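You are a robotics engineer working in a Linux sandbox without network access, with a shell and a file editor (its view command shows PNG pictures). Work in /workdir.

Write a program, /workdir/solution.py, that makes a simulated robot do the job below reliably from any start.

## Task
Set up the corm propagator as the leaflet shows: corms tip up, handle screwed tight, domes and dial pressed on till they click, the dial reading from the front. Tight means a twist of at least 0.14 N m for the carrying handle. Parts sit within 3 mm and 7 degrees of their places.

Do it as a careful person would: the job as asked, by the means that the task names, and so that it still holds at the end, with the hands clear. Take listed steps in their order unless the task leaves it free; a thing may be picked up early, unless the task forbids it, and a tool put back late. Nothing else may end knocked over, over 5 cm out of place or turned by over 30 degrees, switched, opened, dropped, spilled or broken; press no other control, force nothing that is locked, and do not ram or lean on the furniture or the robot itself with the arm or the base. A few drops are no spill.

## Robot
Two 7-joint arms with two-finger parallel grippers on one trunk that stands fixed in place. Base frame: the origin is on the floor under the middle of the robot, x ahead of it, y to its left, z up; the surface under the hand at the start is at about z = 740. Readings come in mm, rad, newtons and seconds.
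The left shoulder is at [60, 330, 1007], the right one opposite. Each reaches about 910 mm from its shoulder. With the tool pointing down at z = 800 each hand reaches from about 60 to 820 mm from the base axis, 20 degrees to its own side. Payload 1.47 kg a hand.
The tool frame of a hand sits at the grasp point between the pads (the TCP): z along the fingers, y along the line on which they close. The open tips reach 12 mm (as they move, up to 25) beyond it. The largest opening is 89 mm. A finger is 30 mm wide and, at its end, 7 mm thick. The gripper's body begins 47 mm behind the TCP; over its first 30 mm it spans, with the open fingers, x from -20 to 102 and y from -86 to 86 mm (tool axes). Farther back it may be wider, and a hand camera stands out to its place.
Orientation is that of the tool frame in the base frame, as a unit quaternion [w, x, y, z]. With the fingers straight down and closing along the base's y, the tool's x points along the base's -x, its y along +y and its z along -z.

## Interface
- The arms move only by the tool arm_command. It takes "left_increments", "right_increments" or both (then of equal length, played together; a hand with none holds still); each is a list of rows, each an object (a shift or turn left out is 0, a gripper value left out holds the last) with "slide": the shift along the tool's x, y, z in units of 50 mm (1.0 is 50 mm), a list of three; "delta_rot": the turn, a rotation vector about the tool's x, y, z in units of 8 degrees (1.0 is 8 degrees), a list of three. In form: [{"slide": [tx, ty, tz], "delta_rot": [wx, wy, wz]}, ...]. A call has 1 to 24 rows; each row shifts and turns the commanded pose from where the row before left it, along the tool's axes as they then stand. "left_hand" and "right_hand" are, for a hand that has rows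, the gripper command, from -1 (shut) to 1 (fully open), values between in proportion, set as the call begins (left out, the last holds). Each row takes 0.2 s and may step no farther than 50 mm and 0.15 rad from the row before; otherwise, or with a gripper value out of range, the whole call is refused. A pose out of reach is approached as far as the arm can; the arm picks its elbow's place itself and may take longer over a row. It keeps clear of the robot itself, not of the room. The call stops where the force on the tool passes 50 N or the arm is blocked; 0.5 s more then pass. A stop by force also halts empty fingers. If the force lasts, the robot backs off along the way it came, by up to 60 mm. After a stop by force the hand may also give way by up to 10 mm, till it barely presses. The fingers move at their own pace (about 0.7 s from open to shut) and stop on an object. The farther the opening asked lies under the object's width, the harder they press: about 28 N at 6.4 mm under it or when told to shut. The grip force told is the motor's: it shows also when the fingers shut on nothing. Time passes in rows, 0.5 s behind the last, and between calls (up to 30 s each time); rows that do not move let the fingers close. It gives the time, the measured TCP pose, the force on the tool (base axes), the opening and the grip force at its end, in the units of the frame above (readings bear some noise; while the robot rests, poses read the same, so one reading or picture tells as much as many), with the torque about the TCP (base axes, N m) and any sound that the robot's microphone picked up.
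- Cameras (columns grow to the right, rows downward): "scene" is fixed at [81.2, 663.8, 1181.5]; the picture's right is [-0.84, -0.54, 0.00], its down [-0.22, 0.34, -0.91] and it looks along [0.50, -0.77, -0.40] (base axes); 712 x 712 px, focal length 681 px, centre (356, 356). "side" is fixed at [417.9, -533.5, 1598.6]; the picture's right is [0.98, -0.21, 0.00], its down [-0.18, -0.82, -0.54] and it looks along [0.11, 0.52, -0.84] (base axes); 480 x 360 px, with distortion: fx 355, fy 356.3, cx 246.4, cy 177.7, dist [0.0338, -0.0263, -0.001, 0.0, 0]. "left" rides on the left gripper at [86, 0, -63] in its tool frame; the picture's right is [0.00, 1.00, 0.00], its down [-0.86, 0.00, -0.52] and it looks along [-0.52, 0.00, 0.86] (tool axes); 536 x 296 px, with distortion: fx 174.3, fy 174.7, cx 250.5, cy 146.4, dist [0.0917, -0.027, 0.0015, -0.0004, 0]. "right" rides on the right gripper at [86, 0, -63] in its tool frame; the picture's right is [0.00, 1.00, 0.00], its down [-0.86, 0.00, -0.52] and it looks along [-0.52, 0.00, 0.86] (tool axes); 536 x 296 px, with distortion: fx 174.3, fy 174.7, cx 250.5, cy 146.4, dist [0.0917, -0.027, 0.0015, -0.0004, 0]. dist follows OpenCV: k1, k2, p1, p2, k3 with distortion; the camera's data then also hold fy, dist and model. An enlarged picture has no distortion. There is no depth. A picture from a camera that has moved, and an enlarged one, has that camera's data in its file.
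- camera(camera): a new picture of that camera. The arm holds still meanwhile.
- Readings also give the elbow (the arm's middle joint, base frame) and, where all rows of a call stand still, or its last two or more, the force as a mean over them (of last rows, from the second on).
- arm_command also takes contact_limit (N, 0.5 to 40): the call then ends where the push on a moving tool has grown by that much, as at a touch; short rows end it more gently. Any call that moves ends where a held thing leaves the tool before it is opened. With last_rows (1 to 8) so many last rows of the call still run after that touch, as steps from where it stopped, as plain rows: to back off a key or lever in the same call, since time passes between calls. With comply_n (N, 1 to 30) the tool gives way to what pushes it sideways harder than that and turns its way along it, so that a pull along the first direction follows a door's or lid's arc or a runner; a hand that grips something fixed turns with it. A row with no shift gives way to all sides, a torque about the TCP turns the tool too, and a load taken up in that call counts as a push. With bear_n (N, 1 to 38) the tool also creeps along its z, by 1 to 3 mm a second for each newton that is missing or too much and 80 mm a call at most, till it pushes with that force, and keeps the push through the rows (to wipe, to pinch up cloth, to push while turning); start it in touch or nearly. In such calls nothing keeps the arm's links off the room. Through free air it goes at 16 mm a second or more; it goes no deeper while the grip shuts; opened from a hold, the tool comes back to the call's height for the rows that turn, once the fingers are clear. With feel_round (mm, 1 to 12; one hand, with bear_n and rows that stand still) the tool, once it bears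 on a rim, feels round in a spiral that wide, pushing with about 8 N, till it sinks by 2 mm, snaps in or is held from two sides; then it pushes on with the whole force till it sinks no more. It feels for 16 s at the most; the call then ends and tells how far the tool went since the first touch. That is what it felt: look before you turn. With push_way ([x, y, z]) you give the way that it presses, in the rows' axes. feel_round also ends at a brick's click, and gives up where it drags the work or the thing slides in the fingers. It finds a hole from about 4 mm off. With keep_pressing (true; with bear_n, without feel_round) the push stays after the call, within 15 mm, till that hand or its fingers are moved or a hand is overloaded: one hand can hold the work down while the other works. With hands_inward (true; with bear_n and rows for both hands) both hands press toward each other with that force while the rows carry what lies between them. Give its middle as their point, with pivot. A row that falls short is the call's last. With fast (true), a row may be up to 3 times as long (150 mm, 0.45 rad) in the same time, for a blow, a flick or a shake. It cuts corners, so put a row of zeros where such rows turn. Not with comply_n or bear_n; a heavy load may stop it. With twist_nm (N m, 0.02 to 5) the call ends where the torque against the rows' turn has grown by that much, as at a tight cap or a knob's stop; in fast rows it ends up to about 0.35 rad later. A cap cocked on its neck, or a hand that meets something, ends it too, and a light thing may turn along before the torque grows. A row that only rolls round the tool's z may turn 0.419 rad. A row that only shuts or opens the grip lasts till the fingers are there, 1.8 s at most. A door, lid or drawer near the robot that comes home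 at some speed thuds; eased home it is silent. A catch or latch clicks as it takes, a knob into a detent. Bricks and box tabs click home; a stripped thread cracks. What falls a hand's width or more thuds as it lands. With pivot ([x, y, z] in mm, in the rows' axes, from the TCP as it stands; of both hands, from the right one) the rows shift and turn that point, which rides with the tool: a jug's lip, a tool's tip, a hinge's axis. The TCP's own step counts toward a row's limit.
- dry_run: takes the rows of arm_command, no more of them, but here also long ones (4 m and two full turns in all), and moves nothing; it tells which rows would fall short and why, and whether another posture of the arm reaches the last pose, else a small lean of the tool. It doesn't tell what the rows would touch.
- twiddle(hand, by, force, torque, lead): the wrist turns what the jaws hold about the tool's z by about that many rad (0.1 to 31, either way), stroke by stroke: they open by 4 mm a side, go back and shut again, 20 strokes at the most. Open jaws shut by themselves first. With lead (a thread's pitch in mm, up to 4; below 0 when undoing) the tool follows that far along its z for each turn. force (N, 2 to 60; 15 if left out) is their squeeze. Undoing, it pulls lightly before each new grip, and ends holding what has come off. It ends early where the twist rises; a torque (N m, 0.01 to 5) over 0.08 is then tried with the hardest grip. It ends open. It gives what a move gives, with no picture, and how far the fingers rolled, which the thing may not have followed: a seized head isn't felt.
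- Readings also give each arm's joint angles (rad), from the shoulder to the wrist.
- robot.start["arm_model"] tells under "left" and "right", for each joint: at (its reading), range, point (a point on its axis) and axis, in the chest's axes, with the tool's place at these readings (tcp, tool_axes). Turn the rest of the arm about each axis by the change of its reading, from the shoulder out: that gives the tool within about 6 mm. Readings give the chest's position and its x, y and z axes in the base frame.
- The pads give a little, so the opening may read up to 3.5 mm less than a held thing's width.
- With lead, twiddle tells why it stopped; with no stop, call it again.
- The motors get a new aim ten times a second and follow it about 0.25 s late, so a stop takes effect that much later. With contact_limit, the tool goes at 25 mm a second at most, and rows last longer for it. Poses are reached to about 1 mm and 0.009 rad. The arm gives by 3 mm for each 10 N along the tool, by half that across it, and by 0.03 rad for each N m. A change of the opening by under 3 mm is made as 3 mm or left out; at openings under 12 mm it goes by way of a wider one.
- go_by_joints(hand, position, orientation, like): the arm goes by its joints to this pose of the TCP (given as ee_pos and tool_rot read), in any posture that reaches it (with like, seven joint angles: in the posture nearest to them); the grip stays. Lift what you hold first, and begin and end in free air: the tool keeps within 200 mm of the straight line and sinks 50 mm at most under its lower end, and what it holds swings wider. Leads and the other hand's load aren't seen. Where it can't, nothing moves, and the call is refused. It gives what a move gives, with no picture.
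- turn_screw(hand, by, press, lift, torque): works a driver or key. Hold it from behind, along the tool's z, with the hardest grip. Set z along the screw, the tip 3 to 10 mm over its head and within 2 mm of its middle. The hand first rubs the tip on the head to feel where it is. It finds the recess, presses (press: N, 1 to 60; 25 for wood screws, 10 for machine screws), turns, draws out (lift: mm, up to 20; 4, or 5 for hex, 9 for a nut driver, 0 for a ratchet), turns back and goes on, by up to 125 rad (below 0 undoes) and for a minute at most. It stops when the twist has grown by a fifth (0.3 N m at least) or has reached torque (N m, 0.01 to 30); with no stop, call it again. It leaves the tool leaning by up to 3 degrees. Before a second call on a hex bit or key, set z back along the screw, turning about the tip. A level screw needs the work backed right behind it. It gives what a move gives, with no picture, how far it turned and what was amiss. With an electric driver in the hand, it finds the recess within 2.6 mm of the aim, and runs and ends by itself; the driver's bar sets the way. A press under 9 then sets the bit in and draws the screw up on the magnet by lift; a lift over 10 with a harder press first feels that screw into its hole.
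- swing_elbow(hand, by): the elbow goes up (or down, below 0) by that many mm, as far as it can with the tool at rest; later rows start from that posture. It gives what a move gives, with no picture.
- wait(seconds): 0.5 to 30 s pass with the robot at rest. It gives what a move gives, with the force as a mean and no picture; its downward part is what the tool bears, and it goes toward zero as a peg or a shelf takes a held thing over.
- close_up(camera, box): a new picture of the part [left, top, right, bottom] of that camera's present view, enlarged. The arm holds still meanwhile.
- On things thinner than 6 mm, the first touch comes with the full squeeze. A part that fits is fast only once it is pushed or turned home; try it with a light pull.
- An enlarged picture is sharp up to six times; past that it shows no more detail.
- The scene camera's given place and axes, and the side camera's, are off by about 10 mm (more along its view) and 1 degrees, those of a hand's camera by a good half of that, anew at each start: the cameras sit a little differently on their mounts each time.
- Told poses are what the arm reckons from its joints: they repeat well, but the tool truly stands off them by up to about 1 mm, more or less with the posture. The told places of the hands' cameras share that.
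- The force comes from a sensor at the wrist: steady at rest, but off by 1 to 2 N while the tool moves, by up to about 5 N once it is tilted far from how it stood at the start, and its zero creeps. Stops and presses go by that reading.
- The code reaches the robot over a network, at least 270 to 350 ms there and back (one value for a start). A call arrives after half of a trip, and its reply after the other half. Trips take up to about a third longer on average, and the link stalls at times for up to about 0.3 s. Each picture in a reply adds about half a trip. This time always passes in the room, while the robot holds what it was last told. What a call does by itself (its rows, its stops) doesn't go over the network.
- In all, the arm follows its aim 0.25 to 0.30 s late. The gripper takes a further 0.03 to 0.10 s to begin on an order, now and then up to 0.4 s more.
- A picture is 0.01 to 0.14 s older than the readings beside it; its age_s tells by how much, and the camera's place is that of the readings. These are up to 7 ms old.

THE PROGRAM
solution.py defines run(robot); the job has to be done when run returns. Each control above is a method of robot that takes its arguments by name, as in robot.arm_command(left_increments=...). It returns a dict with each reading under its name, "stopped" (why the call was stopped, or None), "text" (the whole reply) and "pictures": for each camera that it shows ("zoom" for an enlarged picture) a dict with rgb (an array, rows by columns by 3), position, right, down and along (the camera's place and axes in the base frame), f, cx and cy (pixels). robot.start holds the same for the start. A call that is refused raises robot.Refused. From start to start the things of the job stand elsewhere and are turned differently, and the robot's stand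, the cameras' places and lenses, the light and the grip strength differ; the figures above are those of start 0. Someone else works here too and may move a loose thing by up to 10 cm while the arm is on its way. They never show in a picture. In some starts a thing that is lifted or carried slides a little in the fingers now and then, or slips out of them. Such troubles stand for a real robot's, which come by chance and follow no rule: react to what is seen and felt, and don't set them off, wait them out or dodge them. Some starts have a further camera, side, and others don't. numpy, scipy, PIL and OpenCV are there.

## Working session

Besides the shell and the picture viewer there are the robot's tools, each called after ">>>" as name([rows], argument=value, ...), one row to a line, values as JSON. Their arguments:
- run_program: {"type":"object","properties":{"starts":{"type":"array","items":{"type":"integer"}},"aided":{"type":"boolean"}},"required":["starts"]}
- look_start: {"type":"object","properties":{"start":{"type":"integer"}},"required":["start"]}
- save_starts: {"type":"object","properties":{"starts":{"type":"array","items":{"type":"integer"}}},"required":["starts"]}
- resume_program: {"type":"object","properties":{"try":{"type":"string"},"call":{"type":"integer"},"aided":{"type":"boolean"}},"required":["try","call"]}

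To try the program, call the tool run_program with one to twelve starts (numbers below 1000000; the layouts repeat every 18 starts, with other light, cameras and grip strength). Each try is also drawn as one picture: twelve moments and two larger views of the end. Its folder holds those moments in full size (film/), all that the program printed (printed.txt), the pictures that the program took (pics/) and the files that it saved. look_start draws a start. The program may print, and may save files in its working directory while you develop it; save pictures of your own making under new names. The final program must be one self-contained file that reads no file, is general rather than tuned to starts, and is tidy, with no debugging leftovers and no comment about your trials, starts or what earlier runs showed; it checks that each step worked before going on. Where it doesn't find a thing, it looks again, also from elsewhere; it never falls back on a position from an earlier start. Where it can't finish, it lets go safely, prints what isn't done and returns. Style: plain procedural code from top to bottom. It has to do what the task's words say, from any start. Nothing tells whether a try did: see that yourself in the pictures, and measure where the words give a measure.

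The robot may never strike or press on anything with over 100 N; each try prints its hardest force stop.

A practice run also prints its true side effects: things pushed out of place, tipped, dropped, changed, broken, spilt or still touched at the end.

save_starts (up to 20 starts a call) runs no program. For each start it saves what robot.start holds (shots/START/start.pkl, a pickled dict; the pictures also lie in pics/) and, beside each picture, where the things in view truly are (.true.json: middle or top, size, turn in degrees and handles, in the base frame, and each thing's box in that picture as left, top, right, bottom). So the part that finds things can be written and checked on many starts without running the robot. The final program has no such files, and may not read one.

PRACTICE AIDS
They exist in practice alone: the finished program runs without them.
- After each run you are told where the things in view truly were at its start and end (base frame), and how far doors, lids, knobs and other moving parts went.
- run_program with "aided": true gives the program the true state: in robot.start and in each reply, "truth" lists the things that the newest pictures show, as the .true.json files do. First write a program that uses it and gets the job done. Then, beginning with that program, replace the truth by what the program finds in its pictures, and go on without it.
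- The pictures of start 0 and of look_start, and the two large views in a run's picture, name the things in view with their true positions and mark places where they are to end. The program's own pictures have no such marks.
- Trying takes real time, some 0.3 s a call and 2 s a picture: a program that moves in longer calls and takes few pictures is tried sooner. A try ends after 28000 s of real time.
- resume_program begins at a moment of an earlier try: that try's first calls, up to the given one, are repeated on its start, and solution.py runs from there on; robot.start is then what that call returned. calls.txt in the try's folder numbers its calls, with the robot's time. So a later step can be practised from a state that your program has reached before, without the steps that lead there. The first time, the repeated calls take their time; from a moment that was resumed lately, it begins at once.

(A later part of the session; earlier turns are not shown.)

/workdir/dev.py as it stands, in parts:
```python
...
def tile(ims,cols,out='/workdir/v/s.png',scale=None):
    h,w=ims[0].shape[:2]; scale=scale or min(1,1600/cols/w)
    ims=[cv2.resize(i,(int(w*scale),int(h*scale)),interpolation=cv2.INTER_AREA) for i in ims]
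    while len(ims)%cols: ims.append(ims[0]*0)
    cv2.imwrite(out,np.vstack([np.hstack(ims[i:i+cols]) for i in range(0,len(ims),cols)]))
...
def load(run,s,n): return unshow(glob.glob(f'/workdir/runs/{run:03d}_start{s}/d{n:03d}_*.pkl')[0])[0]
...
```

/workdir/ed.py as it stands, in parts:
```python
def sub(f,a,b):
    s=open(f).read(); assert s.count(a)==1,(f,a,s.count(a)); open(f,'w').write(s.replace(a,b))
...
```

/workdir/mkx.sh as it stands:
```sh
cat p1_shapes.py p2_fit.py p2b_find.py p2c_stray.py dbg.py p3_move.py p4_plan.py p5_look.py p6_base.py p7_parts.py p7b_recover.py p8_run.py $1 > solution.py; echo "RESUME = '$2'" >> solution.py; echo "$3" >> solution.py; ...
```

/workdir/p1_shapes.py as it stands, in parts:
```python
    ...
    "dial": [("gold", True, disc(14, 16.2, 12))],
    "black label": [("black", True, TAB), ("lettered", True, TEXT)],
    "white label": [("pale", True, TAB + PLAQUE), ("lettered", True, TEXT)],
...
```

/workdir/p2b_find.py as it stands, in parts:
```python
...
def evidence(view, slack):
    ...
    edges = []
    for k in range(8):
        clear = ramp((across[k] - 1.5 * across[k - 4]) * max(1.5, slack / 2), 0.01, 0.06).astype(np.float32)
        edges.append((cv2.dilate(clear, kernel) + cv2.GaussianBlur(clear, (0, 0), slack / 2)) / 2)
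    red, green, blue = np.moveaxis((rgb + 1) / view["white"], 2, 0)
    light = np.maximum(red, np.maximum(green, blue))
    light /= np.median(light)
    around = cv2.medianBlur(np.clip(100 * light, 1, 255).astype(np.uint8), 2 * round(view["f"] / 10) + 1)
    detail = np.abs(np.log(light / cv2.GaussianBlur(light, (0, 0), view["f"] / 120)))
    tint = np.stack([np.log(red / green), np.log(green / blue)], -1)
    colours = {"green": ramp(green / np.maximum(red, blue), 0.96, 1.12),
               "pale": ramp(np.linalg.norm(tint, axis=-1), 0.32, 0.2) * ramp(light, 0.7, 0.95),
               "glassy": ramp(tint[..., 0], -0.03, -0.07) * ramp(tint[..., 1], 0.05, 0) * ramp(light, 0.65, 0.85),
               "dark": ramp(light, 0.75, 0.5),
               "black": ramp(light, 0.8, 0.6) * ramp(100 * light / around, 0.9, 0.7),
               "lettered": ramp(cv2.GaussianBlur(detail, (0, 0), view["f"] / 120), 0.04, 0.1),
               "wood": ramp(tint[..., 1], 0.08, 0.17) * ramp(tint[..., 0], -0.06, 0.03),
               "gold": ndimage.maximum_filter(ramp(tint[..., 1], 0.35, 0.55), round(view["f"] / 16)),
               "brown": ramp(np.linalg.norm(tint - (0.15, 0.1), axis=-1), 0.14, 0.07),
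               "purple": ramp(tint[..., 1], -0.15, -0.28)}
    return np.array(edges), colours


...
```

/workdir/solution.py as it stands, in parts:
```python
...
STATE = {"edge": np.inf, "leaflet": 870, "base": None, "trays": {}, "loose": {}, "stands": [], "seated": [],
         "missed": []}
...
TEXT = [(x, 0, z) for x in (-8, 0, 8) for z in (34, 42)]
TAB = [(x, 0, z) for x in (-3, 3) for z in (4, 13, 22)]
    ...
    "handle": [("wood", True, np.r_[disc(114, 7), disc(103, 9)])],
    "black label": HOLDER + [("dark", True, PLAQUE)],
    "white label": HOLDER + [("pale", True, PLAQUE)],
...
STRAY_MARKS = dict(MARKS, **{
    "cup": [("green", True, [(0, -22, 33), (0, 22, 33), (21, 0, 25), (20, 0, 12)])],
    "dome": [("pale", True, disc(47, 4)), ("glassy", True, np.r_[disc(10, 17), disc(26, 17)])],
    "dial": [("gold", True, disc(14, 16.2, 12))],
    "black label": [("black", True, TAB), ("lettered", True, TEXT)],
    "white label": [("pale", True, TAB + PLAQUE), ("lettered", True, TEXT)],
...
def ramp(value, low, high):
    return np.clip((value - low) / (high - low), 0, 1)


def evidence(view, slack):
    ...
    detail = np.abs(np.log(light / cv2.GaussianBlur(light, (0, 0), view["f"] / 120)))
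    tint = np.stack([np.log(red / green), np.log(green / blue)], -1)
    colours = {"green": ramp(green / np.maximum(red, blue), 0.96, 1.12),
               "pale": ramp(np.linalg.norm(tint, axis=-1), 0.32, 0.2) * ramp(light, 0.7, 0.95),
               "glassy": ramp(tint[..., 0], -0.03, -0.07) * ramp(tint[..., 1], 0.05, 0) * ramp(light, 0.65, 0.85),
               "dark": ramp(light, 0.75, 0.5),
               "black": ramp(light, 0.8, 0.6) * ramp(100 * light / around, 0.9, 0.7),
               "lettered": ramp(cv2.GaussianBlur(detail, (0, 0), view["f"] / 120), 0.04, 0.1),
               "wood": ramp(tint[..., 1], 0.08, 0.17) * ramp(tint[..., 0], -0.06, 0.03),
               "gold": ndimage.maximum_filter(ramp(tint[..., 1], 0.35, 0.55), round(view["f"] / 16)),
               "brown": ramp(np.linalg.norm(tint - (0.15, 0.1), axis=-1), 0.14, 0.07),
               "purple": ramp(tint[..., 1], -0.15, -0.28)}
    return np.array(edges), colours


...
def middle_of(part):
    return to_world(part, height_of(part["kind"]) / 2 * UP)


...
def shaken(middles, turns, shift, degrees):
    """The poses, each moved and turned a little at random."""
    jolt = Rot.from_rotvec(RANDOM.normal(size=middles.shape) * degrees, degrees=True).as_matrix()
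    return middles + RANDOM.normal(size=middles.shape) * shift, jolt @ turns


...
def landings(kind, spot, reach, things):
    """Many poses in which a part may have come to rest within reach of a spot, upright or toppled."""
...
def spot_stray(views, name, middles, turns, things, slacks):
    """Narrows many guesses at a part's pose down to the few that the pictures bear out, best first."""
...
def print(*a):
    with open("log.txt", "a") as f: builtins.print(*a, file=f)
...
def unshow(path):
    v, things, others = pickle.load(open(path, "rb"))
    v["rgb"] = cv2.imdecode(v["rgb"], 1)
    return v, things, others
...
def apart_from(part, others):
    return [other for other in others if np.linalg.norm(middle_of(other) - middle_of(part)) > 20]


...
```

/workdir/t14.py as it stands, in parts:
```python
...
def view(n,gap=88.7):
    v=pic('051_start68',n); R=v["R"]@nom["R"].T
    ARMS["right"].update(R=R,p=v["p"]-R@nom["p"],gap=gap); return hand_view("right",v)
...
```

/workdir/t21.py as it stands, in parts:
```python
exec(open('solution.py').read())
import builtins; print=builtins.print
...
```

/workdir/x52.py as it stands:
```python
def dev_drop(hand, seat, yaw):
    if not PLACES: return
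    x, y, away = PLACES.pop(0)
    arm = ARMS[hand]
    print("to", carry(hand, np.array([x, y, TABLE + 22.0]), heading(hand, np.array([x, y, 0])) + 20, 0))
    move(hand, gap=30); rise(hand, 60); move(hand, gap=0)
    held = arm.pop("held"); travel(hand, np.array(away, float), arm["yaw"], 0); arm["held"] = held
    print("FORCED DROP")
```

```bash
cd /tmp/w && cat > t25.py <<'E'
import glob,time,sys,os
src=open('solution.py').read().replace('''               "wood": ramp(tint''','''               "chalked": ramp(cv2.GaussianBlur(detail, (0, 0), view["f"] / 120), 0.07, 0.25),
               "dusky": ramp(light, 0.95, 0.65) * ramp(100 * light / around, 1.15, 0.85),
               "wood": ramp(tint''')
exec(src)
import builtins; print=builtins.print
from multiprocessing import Pool
STATE["leaflet"]=800
cases=pickle.load(open('cases2.pkl','rb'))
V={0:[("black",True,TAB),("lettered",True,TEXT)],1:[("black",True,TAB),("chalked",True,TEXT)],2:[("dusky",True,TAB),("chalked",True,TEXT)]}
def one(a):
    i,var=a; global RANDOM
    RANDOM=np.random.default_rng(i); STRAY_MARKS["black label"]=V[var]
    c,w,p=cases[i]; out="%d V%d %s "%(i,var,c[0][5:21])
    def say(g): return "e%.0f a%.0f s%.2f m%.2f"%(np.linalg.norm(middle_of(g)-middle_of(p)),np.degrees(np.arccos(np.clip(g["R"][:,2]@p["R"][:,2],-1,1))),g["score"],g["match"])
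    vs=[unshow(f)[0] for f in c]; world=vs[0]["world"]; guess=vs[0]["guess"]
    for v in vs: v.pop("known",None)
    if w and middle_of(p)[2]<850:
        ws=[unshow(f)[0] for f in w]
        for v in ws: v.pop("known",None)
        gs=spot_stray(ws,"black label",*landings("label",middle_of(p)+(30,-40,0),180,world),world,(3.5,2.5,1.5,1))
        out+="WIDE "+say(gs[0])+" ; "+say((apart_from(gs[0],gs)+gs)[0]); guess=gs[0]
    turns = np.array([guess["R"]] * 4 + [guess["R"] @ np.diag([1, -1, -1])]).repeat(4000, 0)
    poses = shaken(np.tile(middle_of(guess), (len(turns), 1)), turns, 5, 12)
    out+="  CLOSE "+say(spot_stray(vs,"black label",*poses,world,(2,1.2,0.7))[0])
    return out
for r in Pool(os.cpu_count()).map(one,[(i,v) for i in range(len(cases)) for v in V],1): print(r)
E
OMP_NUM_THREADS=1 python3 t25.py
```

```text
0 V0 040_start38/d024 WIDE e7 a13 s0.26 m0.65 ; e29 a70 s0.17 m0.67  CLOSE e2 a7 s0.33 m0.90
0 V1 040_start38/d024 WIDE e7 a19 s0.20 m0.71 ; e30 a52 s0.09 m0.75  CLOSE e5 a1 s0.35 m0.96
0 V2 040_start38/d024 WIDE e6 a15 s0.21 m0.74 ; e30 a52 s0.11 m0.71  CLOSE e5 a1 s0.36 m0.97
1 V0 040_start38/d030 WIDE e3 a1 s0.92 m0.85 ; e3 a1 s0.92 m0.85  CLOSE e2 a1 s0.85 m0.90
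1 V1 040_start38/d030 WIDE e1 a13 s0.53 m0.86 ; e1 a13 s0.53 m0.86  CLOSE e2 a1 s0.84 m0.85
1 V2 040_start38/d030 WIDE e3 a1 s0.62 m0.77 ; e19 a59 s0.20 m0.68  CLOSE e2 a0 s0.64 m0.91
2 V0 040_start38/d061 WIDE e2 a2 s0.26 m0.78 ; e196 a128 s0.20 m0.74  CLOSE e1 a2 s0.31 m0.93
2 V1 040_start38/d061 WIDE e3 a8 s0.13 m0.73 ; e192 a122 s0.12 m0.71  CLOSE e1 a2 s0.28 m0.91
2 V2 040_start38/d061 WIDE e2 a6 s0.14 m0.81 ; e194 a119 s0.12 m0.70  CLOSE e1 a2 s0.27 m0.93
3 V0 040_start38/d064   CLOSE e3 a0 s0.42 m0.88
3 V1 040_start38/d064   CLOSE e3 a2 s0.43 m0.85
3 V2 040_start38/d064   CLOSE e0 a0 s0.47 m0.83
4 V0 060_start1011/d0   CLOSE e1 a6 s0.32 m0.72
4 V1 060_start1011/d0   CLOSE e0 a7 s0.32 m0.73
4 V2 060_start1011/d0   CLOSE e1 a7 s0.33 m0.74
5 V0 060_start1011/d0 WIDE e2 a1 s0.25 m0.84 ; e112 a61 s0.27 m0.59  CLOSE e4 a0 s0.27 m0.85
5 V1 060_start1011/d0 WIDE e4 a1 s0.24 m0.90 ; e129 a60 s0.25 m0.52  CLOSE e1 a3 s0.27 m0.94
5 V2 060_start1011/d0 WIDE e1 a1 s0.26 m0.88 ; e129 a91 s0.22 m0.58  CLOSE e0 a0 s0.29 m0.91
6 V0 061_start1011/d0 WIDE e3 a3 s0.76 m0.92 ; e27 a68 s0.17 m0.62  CLOSE e3 a2 s0.69 m0.89
6 V1 061_start1011/d0 WIDE e3 a3 s0.38 m0.88 ; e29 a64 s0.08 m0.64  CLOSE e3 a1 s0.63 m0.86
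6 V2 061_start1011/d0 WIDE e4 a0 s0.35 m0.95 ; e25 a62 s0.09 m0.63  CLOSE e3 a2 s0.59 m0.92
7 V0 061_start1011/d0 WIDE e1 a6 s0.47 m0.76 ; e28 a51 s0.20 m0.63  CLOSE e1 a0 s0.52 m0.96
7 V1 061_start1011/d0 WIDE e1 a5 s0.23 m0.82 ; e27 a56 s0.12 m0.63  CLOSE e2 a5 s0.43 m0.74
7 V2 061_start1011/d0 WIDE e0 a7 s0.24 m0.79 ; e26 a54 s0.13 m0.65  CLOSE e1 a0 s0.51 m0.96
8 V0 061_start1011/d0   CLOSE e13 a44 s0.27 m0.42
8 V1 061_start1011/d0   CLOSE e1 a1 s0.23 m0.79
8 V2 061_start1011/d0   CLOSE e2 a3 s0.22 m0.61
9 V0 062_start1011/d0 WIDE e11 a87 s0.33 m0.56 ; e118 a89 s0.32 m0.56  CLOSE e12 a82 s0.19 m0.45
9 V1 062_start1011/d0 WIDE e11 a77 s0.18 m0.65 ; e10 a27 s0.17 m0.57  CLOSE e7 a21 s0.13 m0.38
9 V2 062_start1011/d0 WIDE e1 a6 s0.29 m0.82 ; e23 a68 s0.16 m0.57  CLOSE e0 a0 s0.49 m0.90
10 V0 062_start1011/d0 WIDE e9 a20 s0.31 m0.63 ; e66 a32 s0.26 m0.64  CLOSE e0 a0 s0.24 m0.90
10 V1 062_start1011/d0 WIDE e8 a19 s0.23 m0.60 ; e26 a86 s0.16 m0.55  CLOSE e0 a0 s0.24 m0.90
10 V2 062_start1011/d0 WIDE e1 a4 s0.44 m0.74 ; e28 a105 s0.17 m0.62  CLOSE e0 a0 s0.50 m0.90
```

```bash
cd /workdir && cat > e3.py <<'E'
from ed import *
sub("p2b_find.py", '''    detail = np.abs(np.log(light / cv2.GaussianBlur(light, (0, 0), view["f"] / 120)))
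''', '''    detail = np.abs(np.log(light / cv2.GaussianBlur(light, (0, 0), view["f"] / 120)))
    detail = cv2.GaussianBlur(detail, (0, 0), view["f"] / 120)
''')
sub("p2b_find.py", '''               "black": ramp(light, 0.8, 0.6) * ramp(100 * light / around, 0.9, 0.7),
               "lettered": ramp(cv2.GaussianBlur(detail, (0, 0), view["f"] / 120), 0.04, 0.1),
''', '''               "black": ramp(light, 0.95, 0.65) * ramp(100 * light / around, 1.15, 0.85),
               "lettered": ramp(detail, 0.04, 0.1),
               "boldly lettered": ramp(detail, 0.07, 0.25),
''')
sub("p1_shapes.py", '''[("black", True, TAB), ("lettered", True, TEXT)]''', '''[("black", True, TAB), ("boldly lettered", True, TEXT)]''')
E
python3 e3.py; grep -n '"black"' p*.py | cut -c1-140
cat >> x52.py <<'E'
_find = find_stray
FAR = [np.array([680.0, 200, 800])]
def find_stray(name, spot):
    return _find(name, FAR.pop() if FAR else spot)
E
sh mkx.sh x52.py 059_start1011/cp_14.pkl "SEED=1; STOP=15; PLACES=[(440,170,(640,160,960))]"
```

```text
p1_shapes.py:254:    "black label": [("black", True, TAB), ("boldly lettered", True, TEXT)],
p2b_find.py:31:               "black": ramp(light, 0.95, 0.65) * ramp(100 * light / around, 1.15, 0.85),
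```

>>> resume_program(try="059_start1011", call=497, aided=false)

```text
start 1011: the program ran to its end; ended at 2315 s after 537 calls; force stops 0; side effects: none; picture: runs/063_start1011/film.png
truly, at the start (base frame, mm): propagator base middle [627.0, -72.0, 756.0], turned 98.0 degrees; green cup middle [613.0, 276.0, 762.0], turned -82.0 degrees; dark corm middle [518.0, 295.0, 761.0], turned -82.0 degrees; black corm label middle [510.0, -285.0, 769.0], turned -90.0 degrees; green cup middle [643.0, 146.0, 762.0], turned -57.0 degrees; pale corm middle [525.0, 244.0, 761.0], turned -82.0 degrees; white corm label middle [553.0, -285.0, 769.0], turned -90.0 degrees; green cup middle [696.0, 288.0, 762.0], turned -82.0 degrees; dark corm middle [540.0, 141.0, 761.0], turned -82.0 degrees; black corm label middle [510.0, -350.0, 769.0], turned -90.0 degrees; green cup middle [708.0, 199.0, 762.0], turned -82.0 degrees; pale corm middle [533.0, 193.0, 761.0], turned -82.0 degrees; white corm label middle [553.0, -350.0, 769.0], turned -90.0 degrees; clear dome middle [632.0, -333.0, 770.0], turned 8.0 degrees; clear dome middle [627.0, -405.0, 770.0], turned -90.0 degrees; clear dome middle [710.0, -315.0, 770.0], turned -90.0 degrees
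truly, at the end (base frame, mm): propagator base middle [562.0, -49.0, 756.0], turned -91.0 degrees; green cup middle [619.0, -4.0, 774.0], turned 128.0 degrees; dark corm middle [535.0, -2.0, 798.0], turned -63.0 degrees; black corm label middle [510.0, -285.0, 769.0], turned -90.0 degrees; green cup middle [619.0, -94.0, 774.0], turned -17.0 degrees; pale corm middle [535.0, -93.0, 798.0], turned -86.0 degrees; white corm label middle [553.0, -285.0, 769.0], turned -90.0 degrees; green cup middle [535.0, -93.0, 774.0], turned -53.0 degrees; dark corm middle [619.0, -5.0, 798.0], turned 157.0 degrees; black corm label middle [621.0, 51.0, 781.0], turned 90.0 degrees; green cup middle [536.0, -2.0, 774.0], turned -113.0 degrees; pale corm middle [619.0, -94.0, 798.0], turned 37.0 degrees; white corm label middle [553.0, -350.0, 769.0], turned -90.0 degrees; clear dome middle [619.0, -4.0, 812.0], turned 37.0 degrees; clear dome middle [536.0, -2.0, 812.0], turned -63.0 degrees; clear dome middle [619.0, -94.0, 812.0], turned -70.0 degrees
```

```bash
cd /workdir && grep -E "^(=====|to |FORCED|wide|close|stray plan|RETRY|LOST|PUT|DONE|put down|refind|Stopped|All)|STUCK|bumped" runs/063_start1011/log.txt | cut -c1-190 | head -50
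```

```text
===== black label [-100.   42.   16.] 1070.6
to True
FORCED DROP
LOST black label [441. 170. 822.]
===== black label [-100.   42.   16.] 1127.4
wide [([632.0, 76.0, 753.0], 63, 0.1, 0.56), ([572.0, 104.0, 756.0], 65, 0.1, 0.52), ([626.0, 77.0, 756.0], 60, 0.1, 0.52)]
close label [648.23, 73.54, 754.38] yaw -7.69 lean 73.98 match 0.38/346 score 0.08 
close label [592.59, 105.35, 748.7] yaw 12.06 lean 63.81 match 0.50/401 score 0.08 
wide [([462.0, 169.0, 747.0], 74, 0.13, 0.69), ([466.0, 166.0, 753.0], 75, 0.15, 0.64), ([465.0, 170.0, 752.0], 79, 0.12, 0.65)]
close label [471.44, 140.42, 752.87] yaw -157.93 lean 84.51 match 0.43/419 score 0.22 
close label [574.98, 93.75, 758.46] yaw -80.06 lean 93.26 match 0.31/389 score 0.07 
wide [([547.0, 70.0, 761.0], 67, 0.12, 0.53), ([540.0, 57.0, 782.0], 58, 0.1, 0.56), ([541.0, 57.0, 784.0], 56, 0.1, 0.57)]
close label [563.76, 78.05, 747.45] yaw -94.97 lean 63.75 match 0.36/351 score 0.09 
close label [554.75, 62.71, 778.24] yaw 92.25 lean 46.28 match 0.38/355 score 0.05 
wide [([512.0, -285.0, 789.0], 151, 0.06, 0.65), ([512.0, -285.0, 791.0], 149, 0.06, 0.62), ([518.0, -283.0, 788.0], 111, 0.06, 0.55)]
wide [([448.0, 177.0, 749.0], 72, 0.68, 0.87), ([448.0, 176.0, 748.0], 72, 0.68, 0.82), ([448.0, 177.0, 748.0], 74, 0.58, 0.87)]
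close label [425.84, 167.71, 742.31] yaw -70.60 lean 72.07 match 0.92/421 score 0.81 
stray plan {'p': [431.0, 169.7, 766.4], 'width': 12.2, 'gap': 21.2, 'way': 'side', 'yaw': 21.1, 'tilt': 2.9, 'slant': 75.0, 'spare': 4, 'skew': 0.0, 'hand': 'right', 'merit': 11.0}
close label [562.1, -153.4, 963.69] yaw 13.00 lean 141.02 match 0.53/166 score 0.28 
close label [552.25, -152.47, 975.8] yaw 11.28 lean 133.71 match 0.53/306 score 0.26 
close label [560.02, -154.04, 965.96] yaw 13.92 lean 140.75 match 0.60/180 score 0.27 
stray plan {'merit': -30}
put down [ 640. -345.  789.] 315 0 24.632723134768085
===== black label [-100.   42.   16.] 1638.5
wide [([652.0, -357.0, 744.0], 87, 0.47, 0.84), ([652.0, -357.0, 744.0], 85, 0.41, 0.87), ([652.0, -358.0, 747.0], 96, 0.34, 0.75)]
close label [635.31, -340.39, 742.31] yaw 46.02 lean 87.62 match 0.91/77 score 0.71 
stray plan {'p': [653.3, -357.7, 764.9], 'width': 32.0, 'gap': 41.0, 'way': 'any', 'yaw': -44.0, 'tilt': 0, 'spare': 4, 'skew': 0.0, 'hand': 'right', 'merit': 0.7}
   bumped 2.5 1713.9 [653.9, -357.6, 767.4] e [0.0, 0.0, 0.0] yaw -43.9 F [-0.7, 1.9, 0.8] T [-0.29, -0.12, -0.01] gap 41.2 0.0 j3,7 0.164 -2.33 stopped in row 12 (right hand): the force on 
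put down [ 610. -405.  791.] 315 0 24.628138247969567
===== black label [-100.   42.   16.] 1733.6
wide [([609.0, -406.0, 743.0], 93, 0.44, 0.84), ([609.0, -406.0, 745.0], 89, 0.45, 0.71), ([608.0, -404.0, 748.0], 98, 0.35, 0.81)]
close label [590.49, -386.29, 746.14] yaw -134.41 lean 90.70 match 0.94/251 score 0.87 
stray plan {'p': [595.7, -391.4, 768.0], 'width': 12.0, 'gap': 21.0, 'way': 'side', 'yaw': -44.4, 'tilt': -0.7, 'slant': 90.0, 'spare': 4, 'skew': 0.0, 'hand': 'right', 'merit': 11.3}
   bumped 0.9 1808.4 [595.5, -391.8, 768.9] e [0.0, 0.0, 0.0] yaw -44.5 F [-0.7, 1.7, 0.9] T [-0.3, -0.08, 0.0] gap 20.8 0.4 j3,7 0.103 -2.438 stopped in row 13 (right hand): the force on th
===== black label [-100.   42.   16.] 1828.1
wide [([519.0, -199.0, 740.0], 90, 0.38, 0.89), ([518.0, -199.0, 748.0], 66, 0.2, 0.72), ([519.0, -197.0, 751.0], 57, 0.19, 0.64)]
close label [518.89, -173.41, 740.87] yaw 1.45 lean 89.27 match 0.94/384 score 0.66 
stray plan {'p': [519.8, -208.4, 762.7], 'width': 32.0, 'gap': 41.0, 'way': 'any', 'yaw': -88.5, 'tilt': 0, 'spare': 4, 'skew': 0.1, 'hand': 'right', 'merit': 1.2}
put down [ 640. -375.  789.] 315 0 24.628138247969567
===== black label [-100.   42.   16.] 1923.8
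wide [([632.0, -369.0, 744.0], 89, 0.47, 0.87), ([634.0, -370.0, 744.0], 89, 0.45, 0.67), ([632.0, -369.0, 747.0], 97, 0.37, 0.73)]
close label [615.06, -350.67, 745.8] yaw 45.07 lean 90.31 match 0.91/219 score 0.78 
stray plan {'p': [620.1, -355.7, 767.7], 'width': 12.0, 'gap': 21.0, 'way': 'side', 'yaw': -44.9, 'tilt': -0.3, 'slant': 90.0, 'spare': 4, 'skew': 0.0, 'hand': 'right', 'merit': 11.1}
close label [563.15, -125.38, 937.28] yaw -178.94 lean 1.83 match 0.57/282 score 0.26 
close label [563.51, -122.9, 935.35] yaw -179.77 lean 0.98 match 0.61/321 score 0.21 
close label [558.42, -121.42, 944.65] yaw -179.37 lean 1.82 match 0.61/361 score 0.15 
put down [ 640. -405.  788.] 315 0 24.632723134768085
===== black label [-100.   42.   16.] 2119.2
wide [([651.0, -418.0, 744.0], 87, 0.4, 0.83), ([654.0, -420.0, 743.0], 90, 0.43, 0.74), ([651.0, -417.0, 748.0], 83, 0.34, 0.74)]
close label [635.41, -399.9, 744.7] yaw -135.01 lean 90.43 match 0.86/290 score 0.85 
```

```bash
cd /workdir && python3 - <<'E'
import cv2,glob,numpy as np
exec(open('dev.py').read())
fs=sorted(glob.glob('runs/063_start1011/d*_close.pkl'))
sel=[f.replace('.pkl','.jpg') for f in fs if middle_of(unshow(f)[1][0])[2]>880]
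print([f[-14:-10] for f in sel])
sel=sel[:3]+sel[9:15]+sel[18:21]
ims=[cv2.resize(cv2.imread(f),(536,296),interpolation=cv2.INTER_AREA) for f in sel]
cv2.imwrite('v/s.png',np.vstack([np.hstack(ims[i:i+3]) for i in range(0,len(ims),3)]))
E
grep -E "^(=====|wide|close|stray plan|RETRY|LOST|PUT|DONE|put down|refind|Stopped|All)|STUCK|bumped" runs/063_start1011/log.txt | cut -c1-190 | tail -n +49; grep -E "held out|shut" runs/063_start1011/log.txt | cut -c1-170
```

```text
['d040', 'd041', 'd042', 'd043', 'd044', 'd045', 'd046', 'd047', 'd048', 'd073', 'd074', 'd075', 'd076', 'd077', 'd078', 'd079', 'd080', 'd081', 'd088', 'd089', 'd090']
stray plan {'p': [640.5, -405.0, 766.6], 'width': 12.0, 'gap': 21.0, 'way': 'side', 'yaw': -45.0, 'tilt': -0.4, 'slant': 90.0, 'spare': 4, 'skew': 0.0, 'hand': 'right', 'merit': 9.7}
   bumped 2.2 2192.6 [640.1, -404.4, 768.8] e [0.0, 0.0, 0.0] yaw -44.8 F [0.0, 2.2, 1.7] T [-0.39, 0.04, 0.0] gap 20.8 0.4 j3,7 0.216 -2.377 stopped in row 13 (right hand): the force on the
close label [560.6, -125.32, 937.77] yaw -1.45 lean 0.24 match 0.91/263 score 0.25 
stray plan {'way': 'top', 'p': [559.5, -125.1, 999.3], 'yaw': 178.6, 'tilt': -14.9, 'slant': -15, 'spin': 180.0, 'width': 2.9, 'gap': 15.9, 'spare': 1, 'skew': 0.0, 'goal_yaw': -90.7, 'hand'
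DONE black label label [619.91, 50.43, 755.01] yaw -89.97 lean 2.52 match 0.97/92 off [ 0.3 -0.4 -0.3] twist -0.7 True 
Stopped: dev stop
   shut 1093.6 [509.7, -349.6, 803.8] e [0.3, 0.4, 0.1] yaw -89.5 F [-0.7, 0.6, 0.0] T [-0.1, -0.05, -0.02] gap 2.9 24.9 j3,7 -0.014 -1.768  []
   shut 1523.5 [431.6, 169.9, 766.5] e [0.6, 0.2, 0.1] yaw 21.1 F [-0.9, 1.3, 0.1] T [-0.2, -0.15, -0.01] gap 12.0 28.2 j3,7 0.387 -2.323  []
   held out 1544.6 [562.9, -149.9, 943.5] e [1.7, -0.8, -1.5] yaw -270.0 F [-0.2, 1.2, 0.5] T [-0.1, -0.02, -0.01] gap 12.0 27.6 j3,7 -0.379 0.733  []
   shut 1717.4 [654.0, -357.9, 768.2] e [0.1, -0.3, 0.4] yaw -43.9 F [-0.9, 0.4, 2.5] T [-0.3, -0.07, 0.0] gap 32.0 27.6 j3,7 0.164 -2.33  []
   shut 1811.6 [595.6, -391.8, 768.9] e [0.1, 0.0, -0.4] yaw -44.5 F [-0.6, 1.8, 0.4] T [-0.27, -0.09, 0.0] gap 12.0 28.2 j3,7 0.103 -2.438  []
   shut 1905.2 [520.0, -208.3, 764.7] e [0.2, 0.1, 2.0] yaw -88.5 F [-1.7, 1.5, 5.2] T [-0.31, -0.01, 0.0] gap 32.0 28.0 j3,7 -0.033 -1.351  []
   shut 2003.7 [620.7, -355.2, 768.7] e [0.6, 0.5, 1.0] yaw -44.9 F [0.3, 1.4, 3.4] T [-0.36, -0.03, 0.01] gap 12.0 27.7 j3,7 0.066 -2.368  []
   held out 2023.2 [561.3, -149.2, 944.5] e [0.1, -0.1, -0.5] yaw -270.0 F [0.2, 1.9, 1.2] T [-0.19, 0.0, 0.05] gap 12.0 28.3 j3,7 -0.087 0.628  []
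   shut 2195.6 [640.2, -404.3, 768.7] e [0.1, 0.1, -0.5] yaw -44.8 F [0.1, 2.3, 0.9] T [-0.37, 0.02, 0.0] gap 12.0 27.8 j3,7 0.216 -2.377  []
   held out 2215.1 [560.2, -149.1, 944.4] e [-1.0, 0.0, -0.6] yaw -270.0 F [0.3, 2.0, 1.4] T [-0.23, 0.0, 0.06] gap 12.0 27.9 j3,7 0.089 0.635  []
   shut 2255.0 [560.3, -125.6, 999.4] e [0.8, -0.5, 0.1] yaw 178.6 F [-0.8, 0.2, 1.4] T [-0.01, -0.07, 0.02] gap 2.9 24.9 j3,7 -0.199 0.775  []
```

View /workdir/v/s.png

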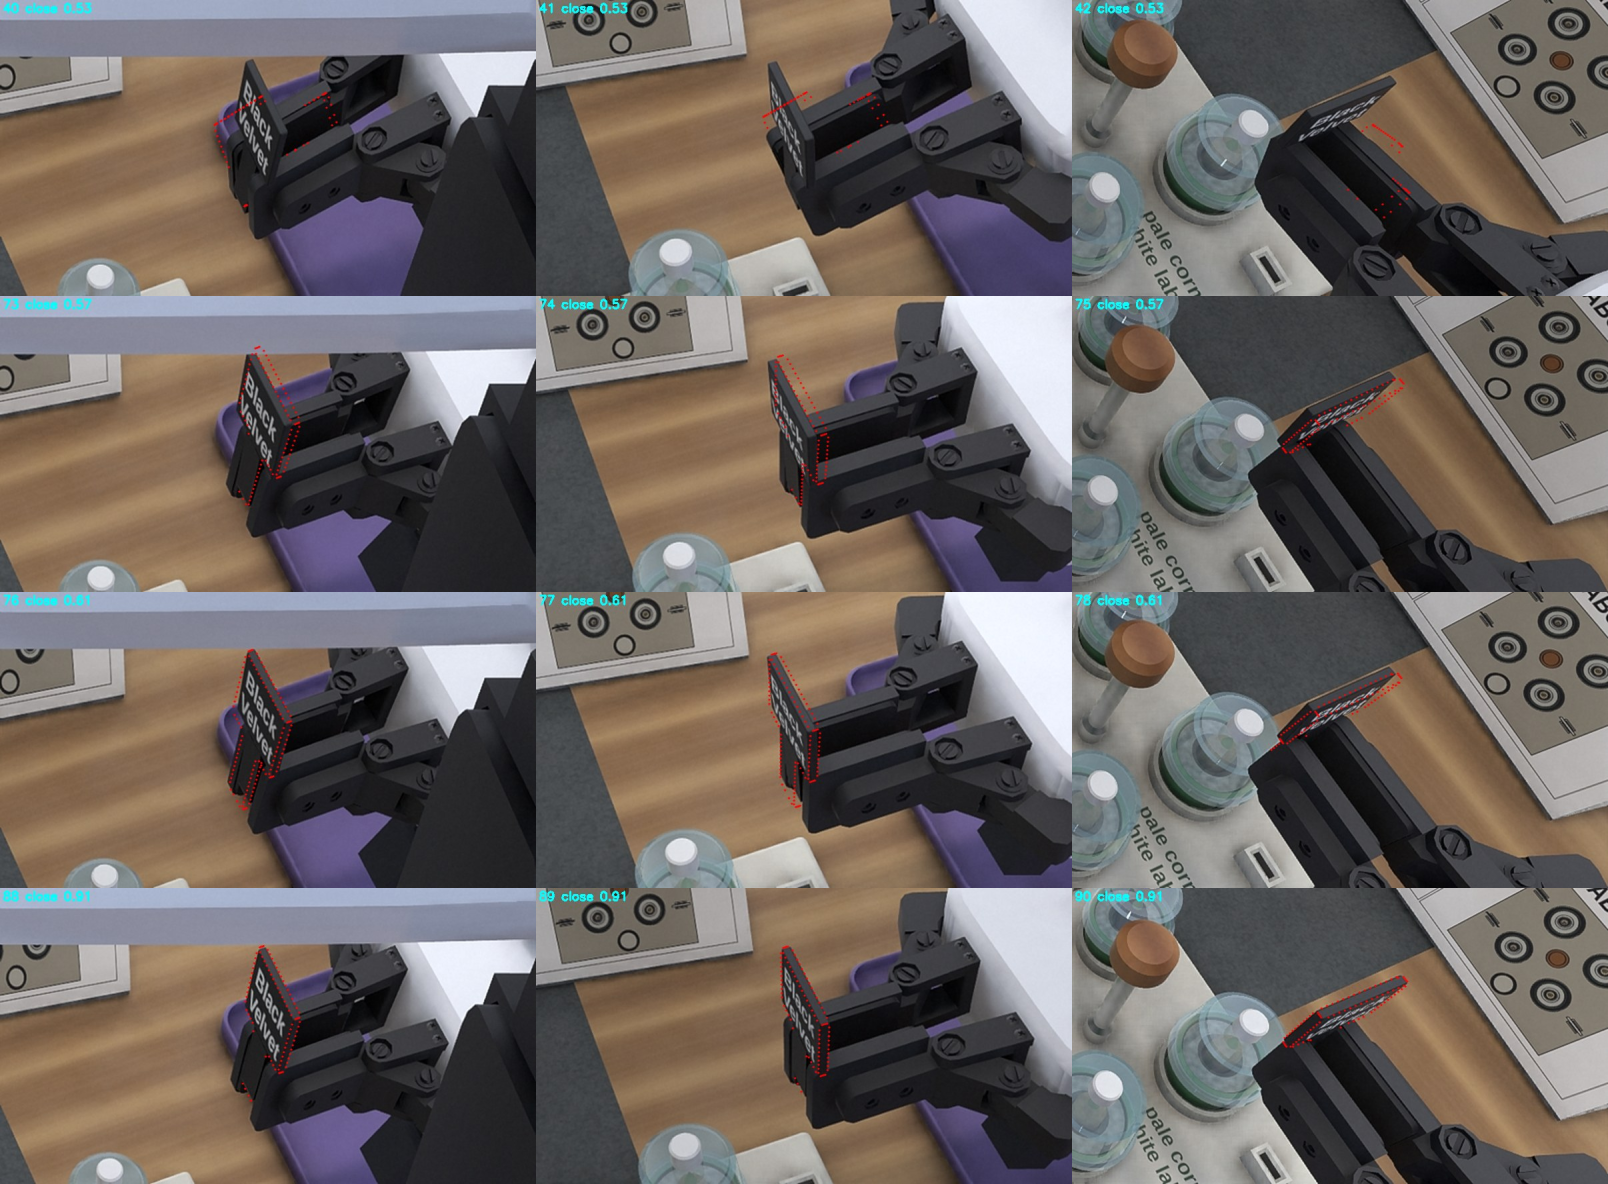

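```bash
cd /workdir && ls && wc -l p*.py && cat mkfinal.sh
```

```text
__pycache__
bak1
bak2
bak3
bak4
bak5
bak6
bak7
c0L.npy
c0R.npy
ck.sh
cp.py
dbg.py
dev.py
e1.py
e2.py
e3.py
ed.py
final_051.py
final_057.py
fitbase.py
fitfing.py
geo.py
lastpics.py
lib0.py
lib1.py
mk.sh
mkfinal.sh
mkx.sh
mont.py
p1_shapes.py
p2_fit.py
p2b_find.py
p2c_stray.py
p3_move.py
p4_plan.py
p5_look.py
p6_base.py
p7_parts.py
p7b_recover.py
p8_run.py
pics
pl.sh
pm.py
pr.sh
runs
sheet.py
shots
solution.py
start0
sv.py
t1.py
t10.py
t11.py
t12.py
t13.py
t14.py
t15.py
t2.py
t20.py
t21.py
t3.py
t4.py
t5.py
t6.py
t7.py
t7.sh
t8.py
t9.py
tv.py
v
vis0.py
x0.py
x1.py
x10.py
x11.py
x12.py
x2.py
x20.py
x21.py
x3.py
x30.py
x31.py
x4.py
x40.py
x41.py
x42.py
x5.py
x50.py
x51.py
x52.py
x6.py
x7.py
x8.py
x9.py
xlib.py
  281 p1_shapes.py
  132 p2_fit.py
  110 p2b_find.py
  137 p2c_stray.py
  164 p3_move.py
  179 p4_plan.py
  143 p5_look.py
   98 p6_base.py
  298 p7_parts.py
  227 p7b_recover.py
  158 p8_run.py
   14 pm.py
 1941 total
cat p1_shapes.py p2_fit.py p2b_find.py p2c_stray.py p3_move.py p4_plan.py p5_look.py p6_base.py p7_parts.py p7b_recover.py p8_run.py | grep -v '#dbg$' > solution.py
python3 -m py_compile solution.py && wc -l solution.py
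```

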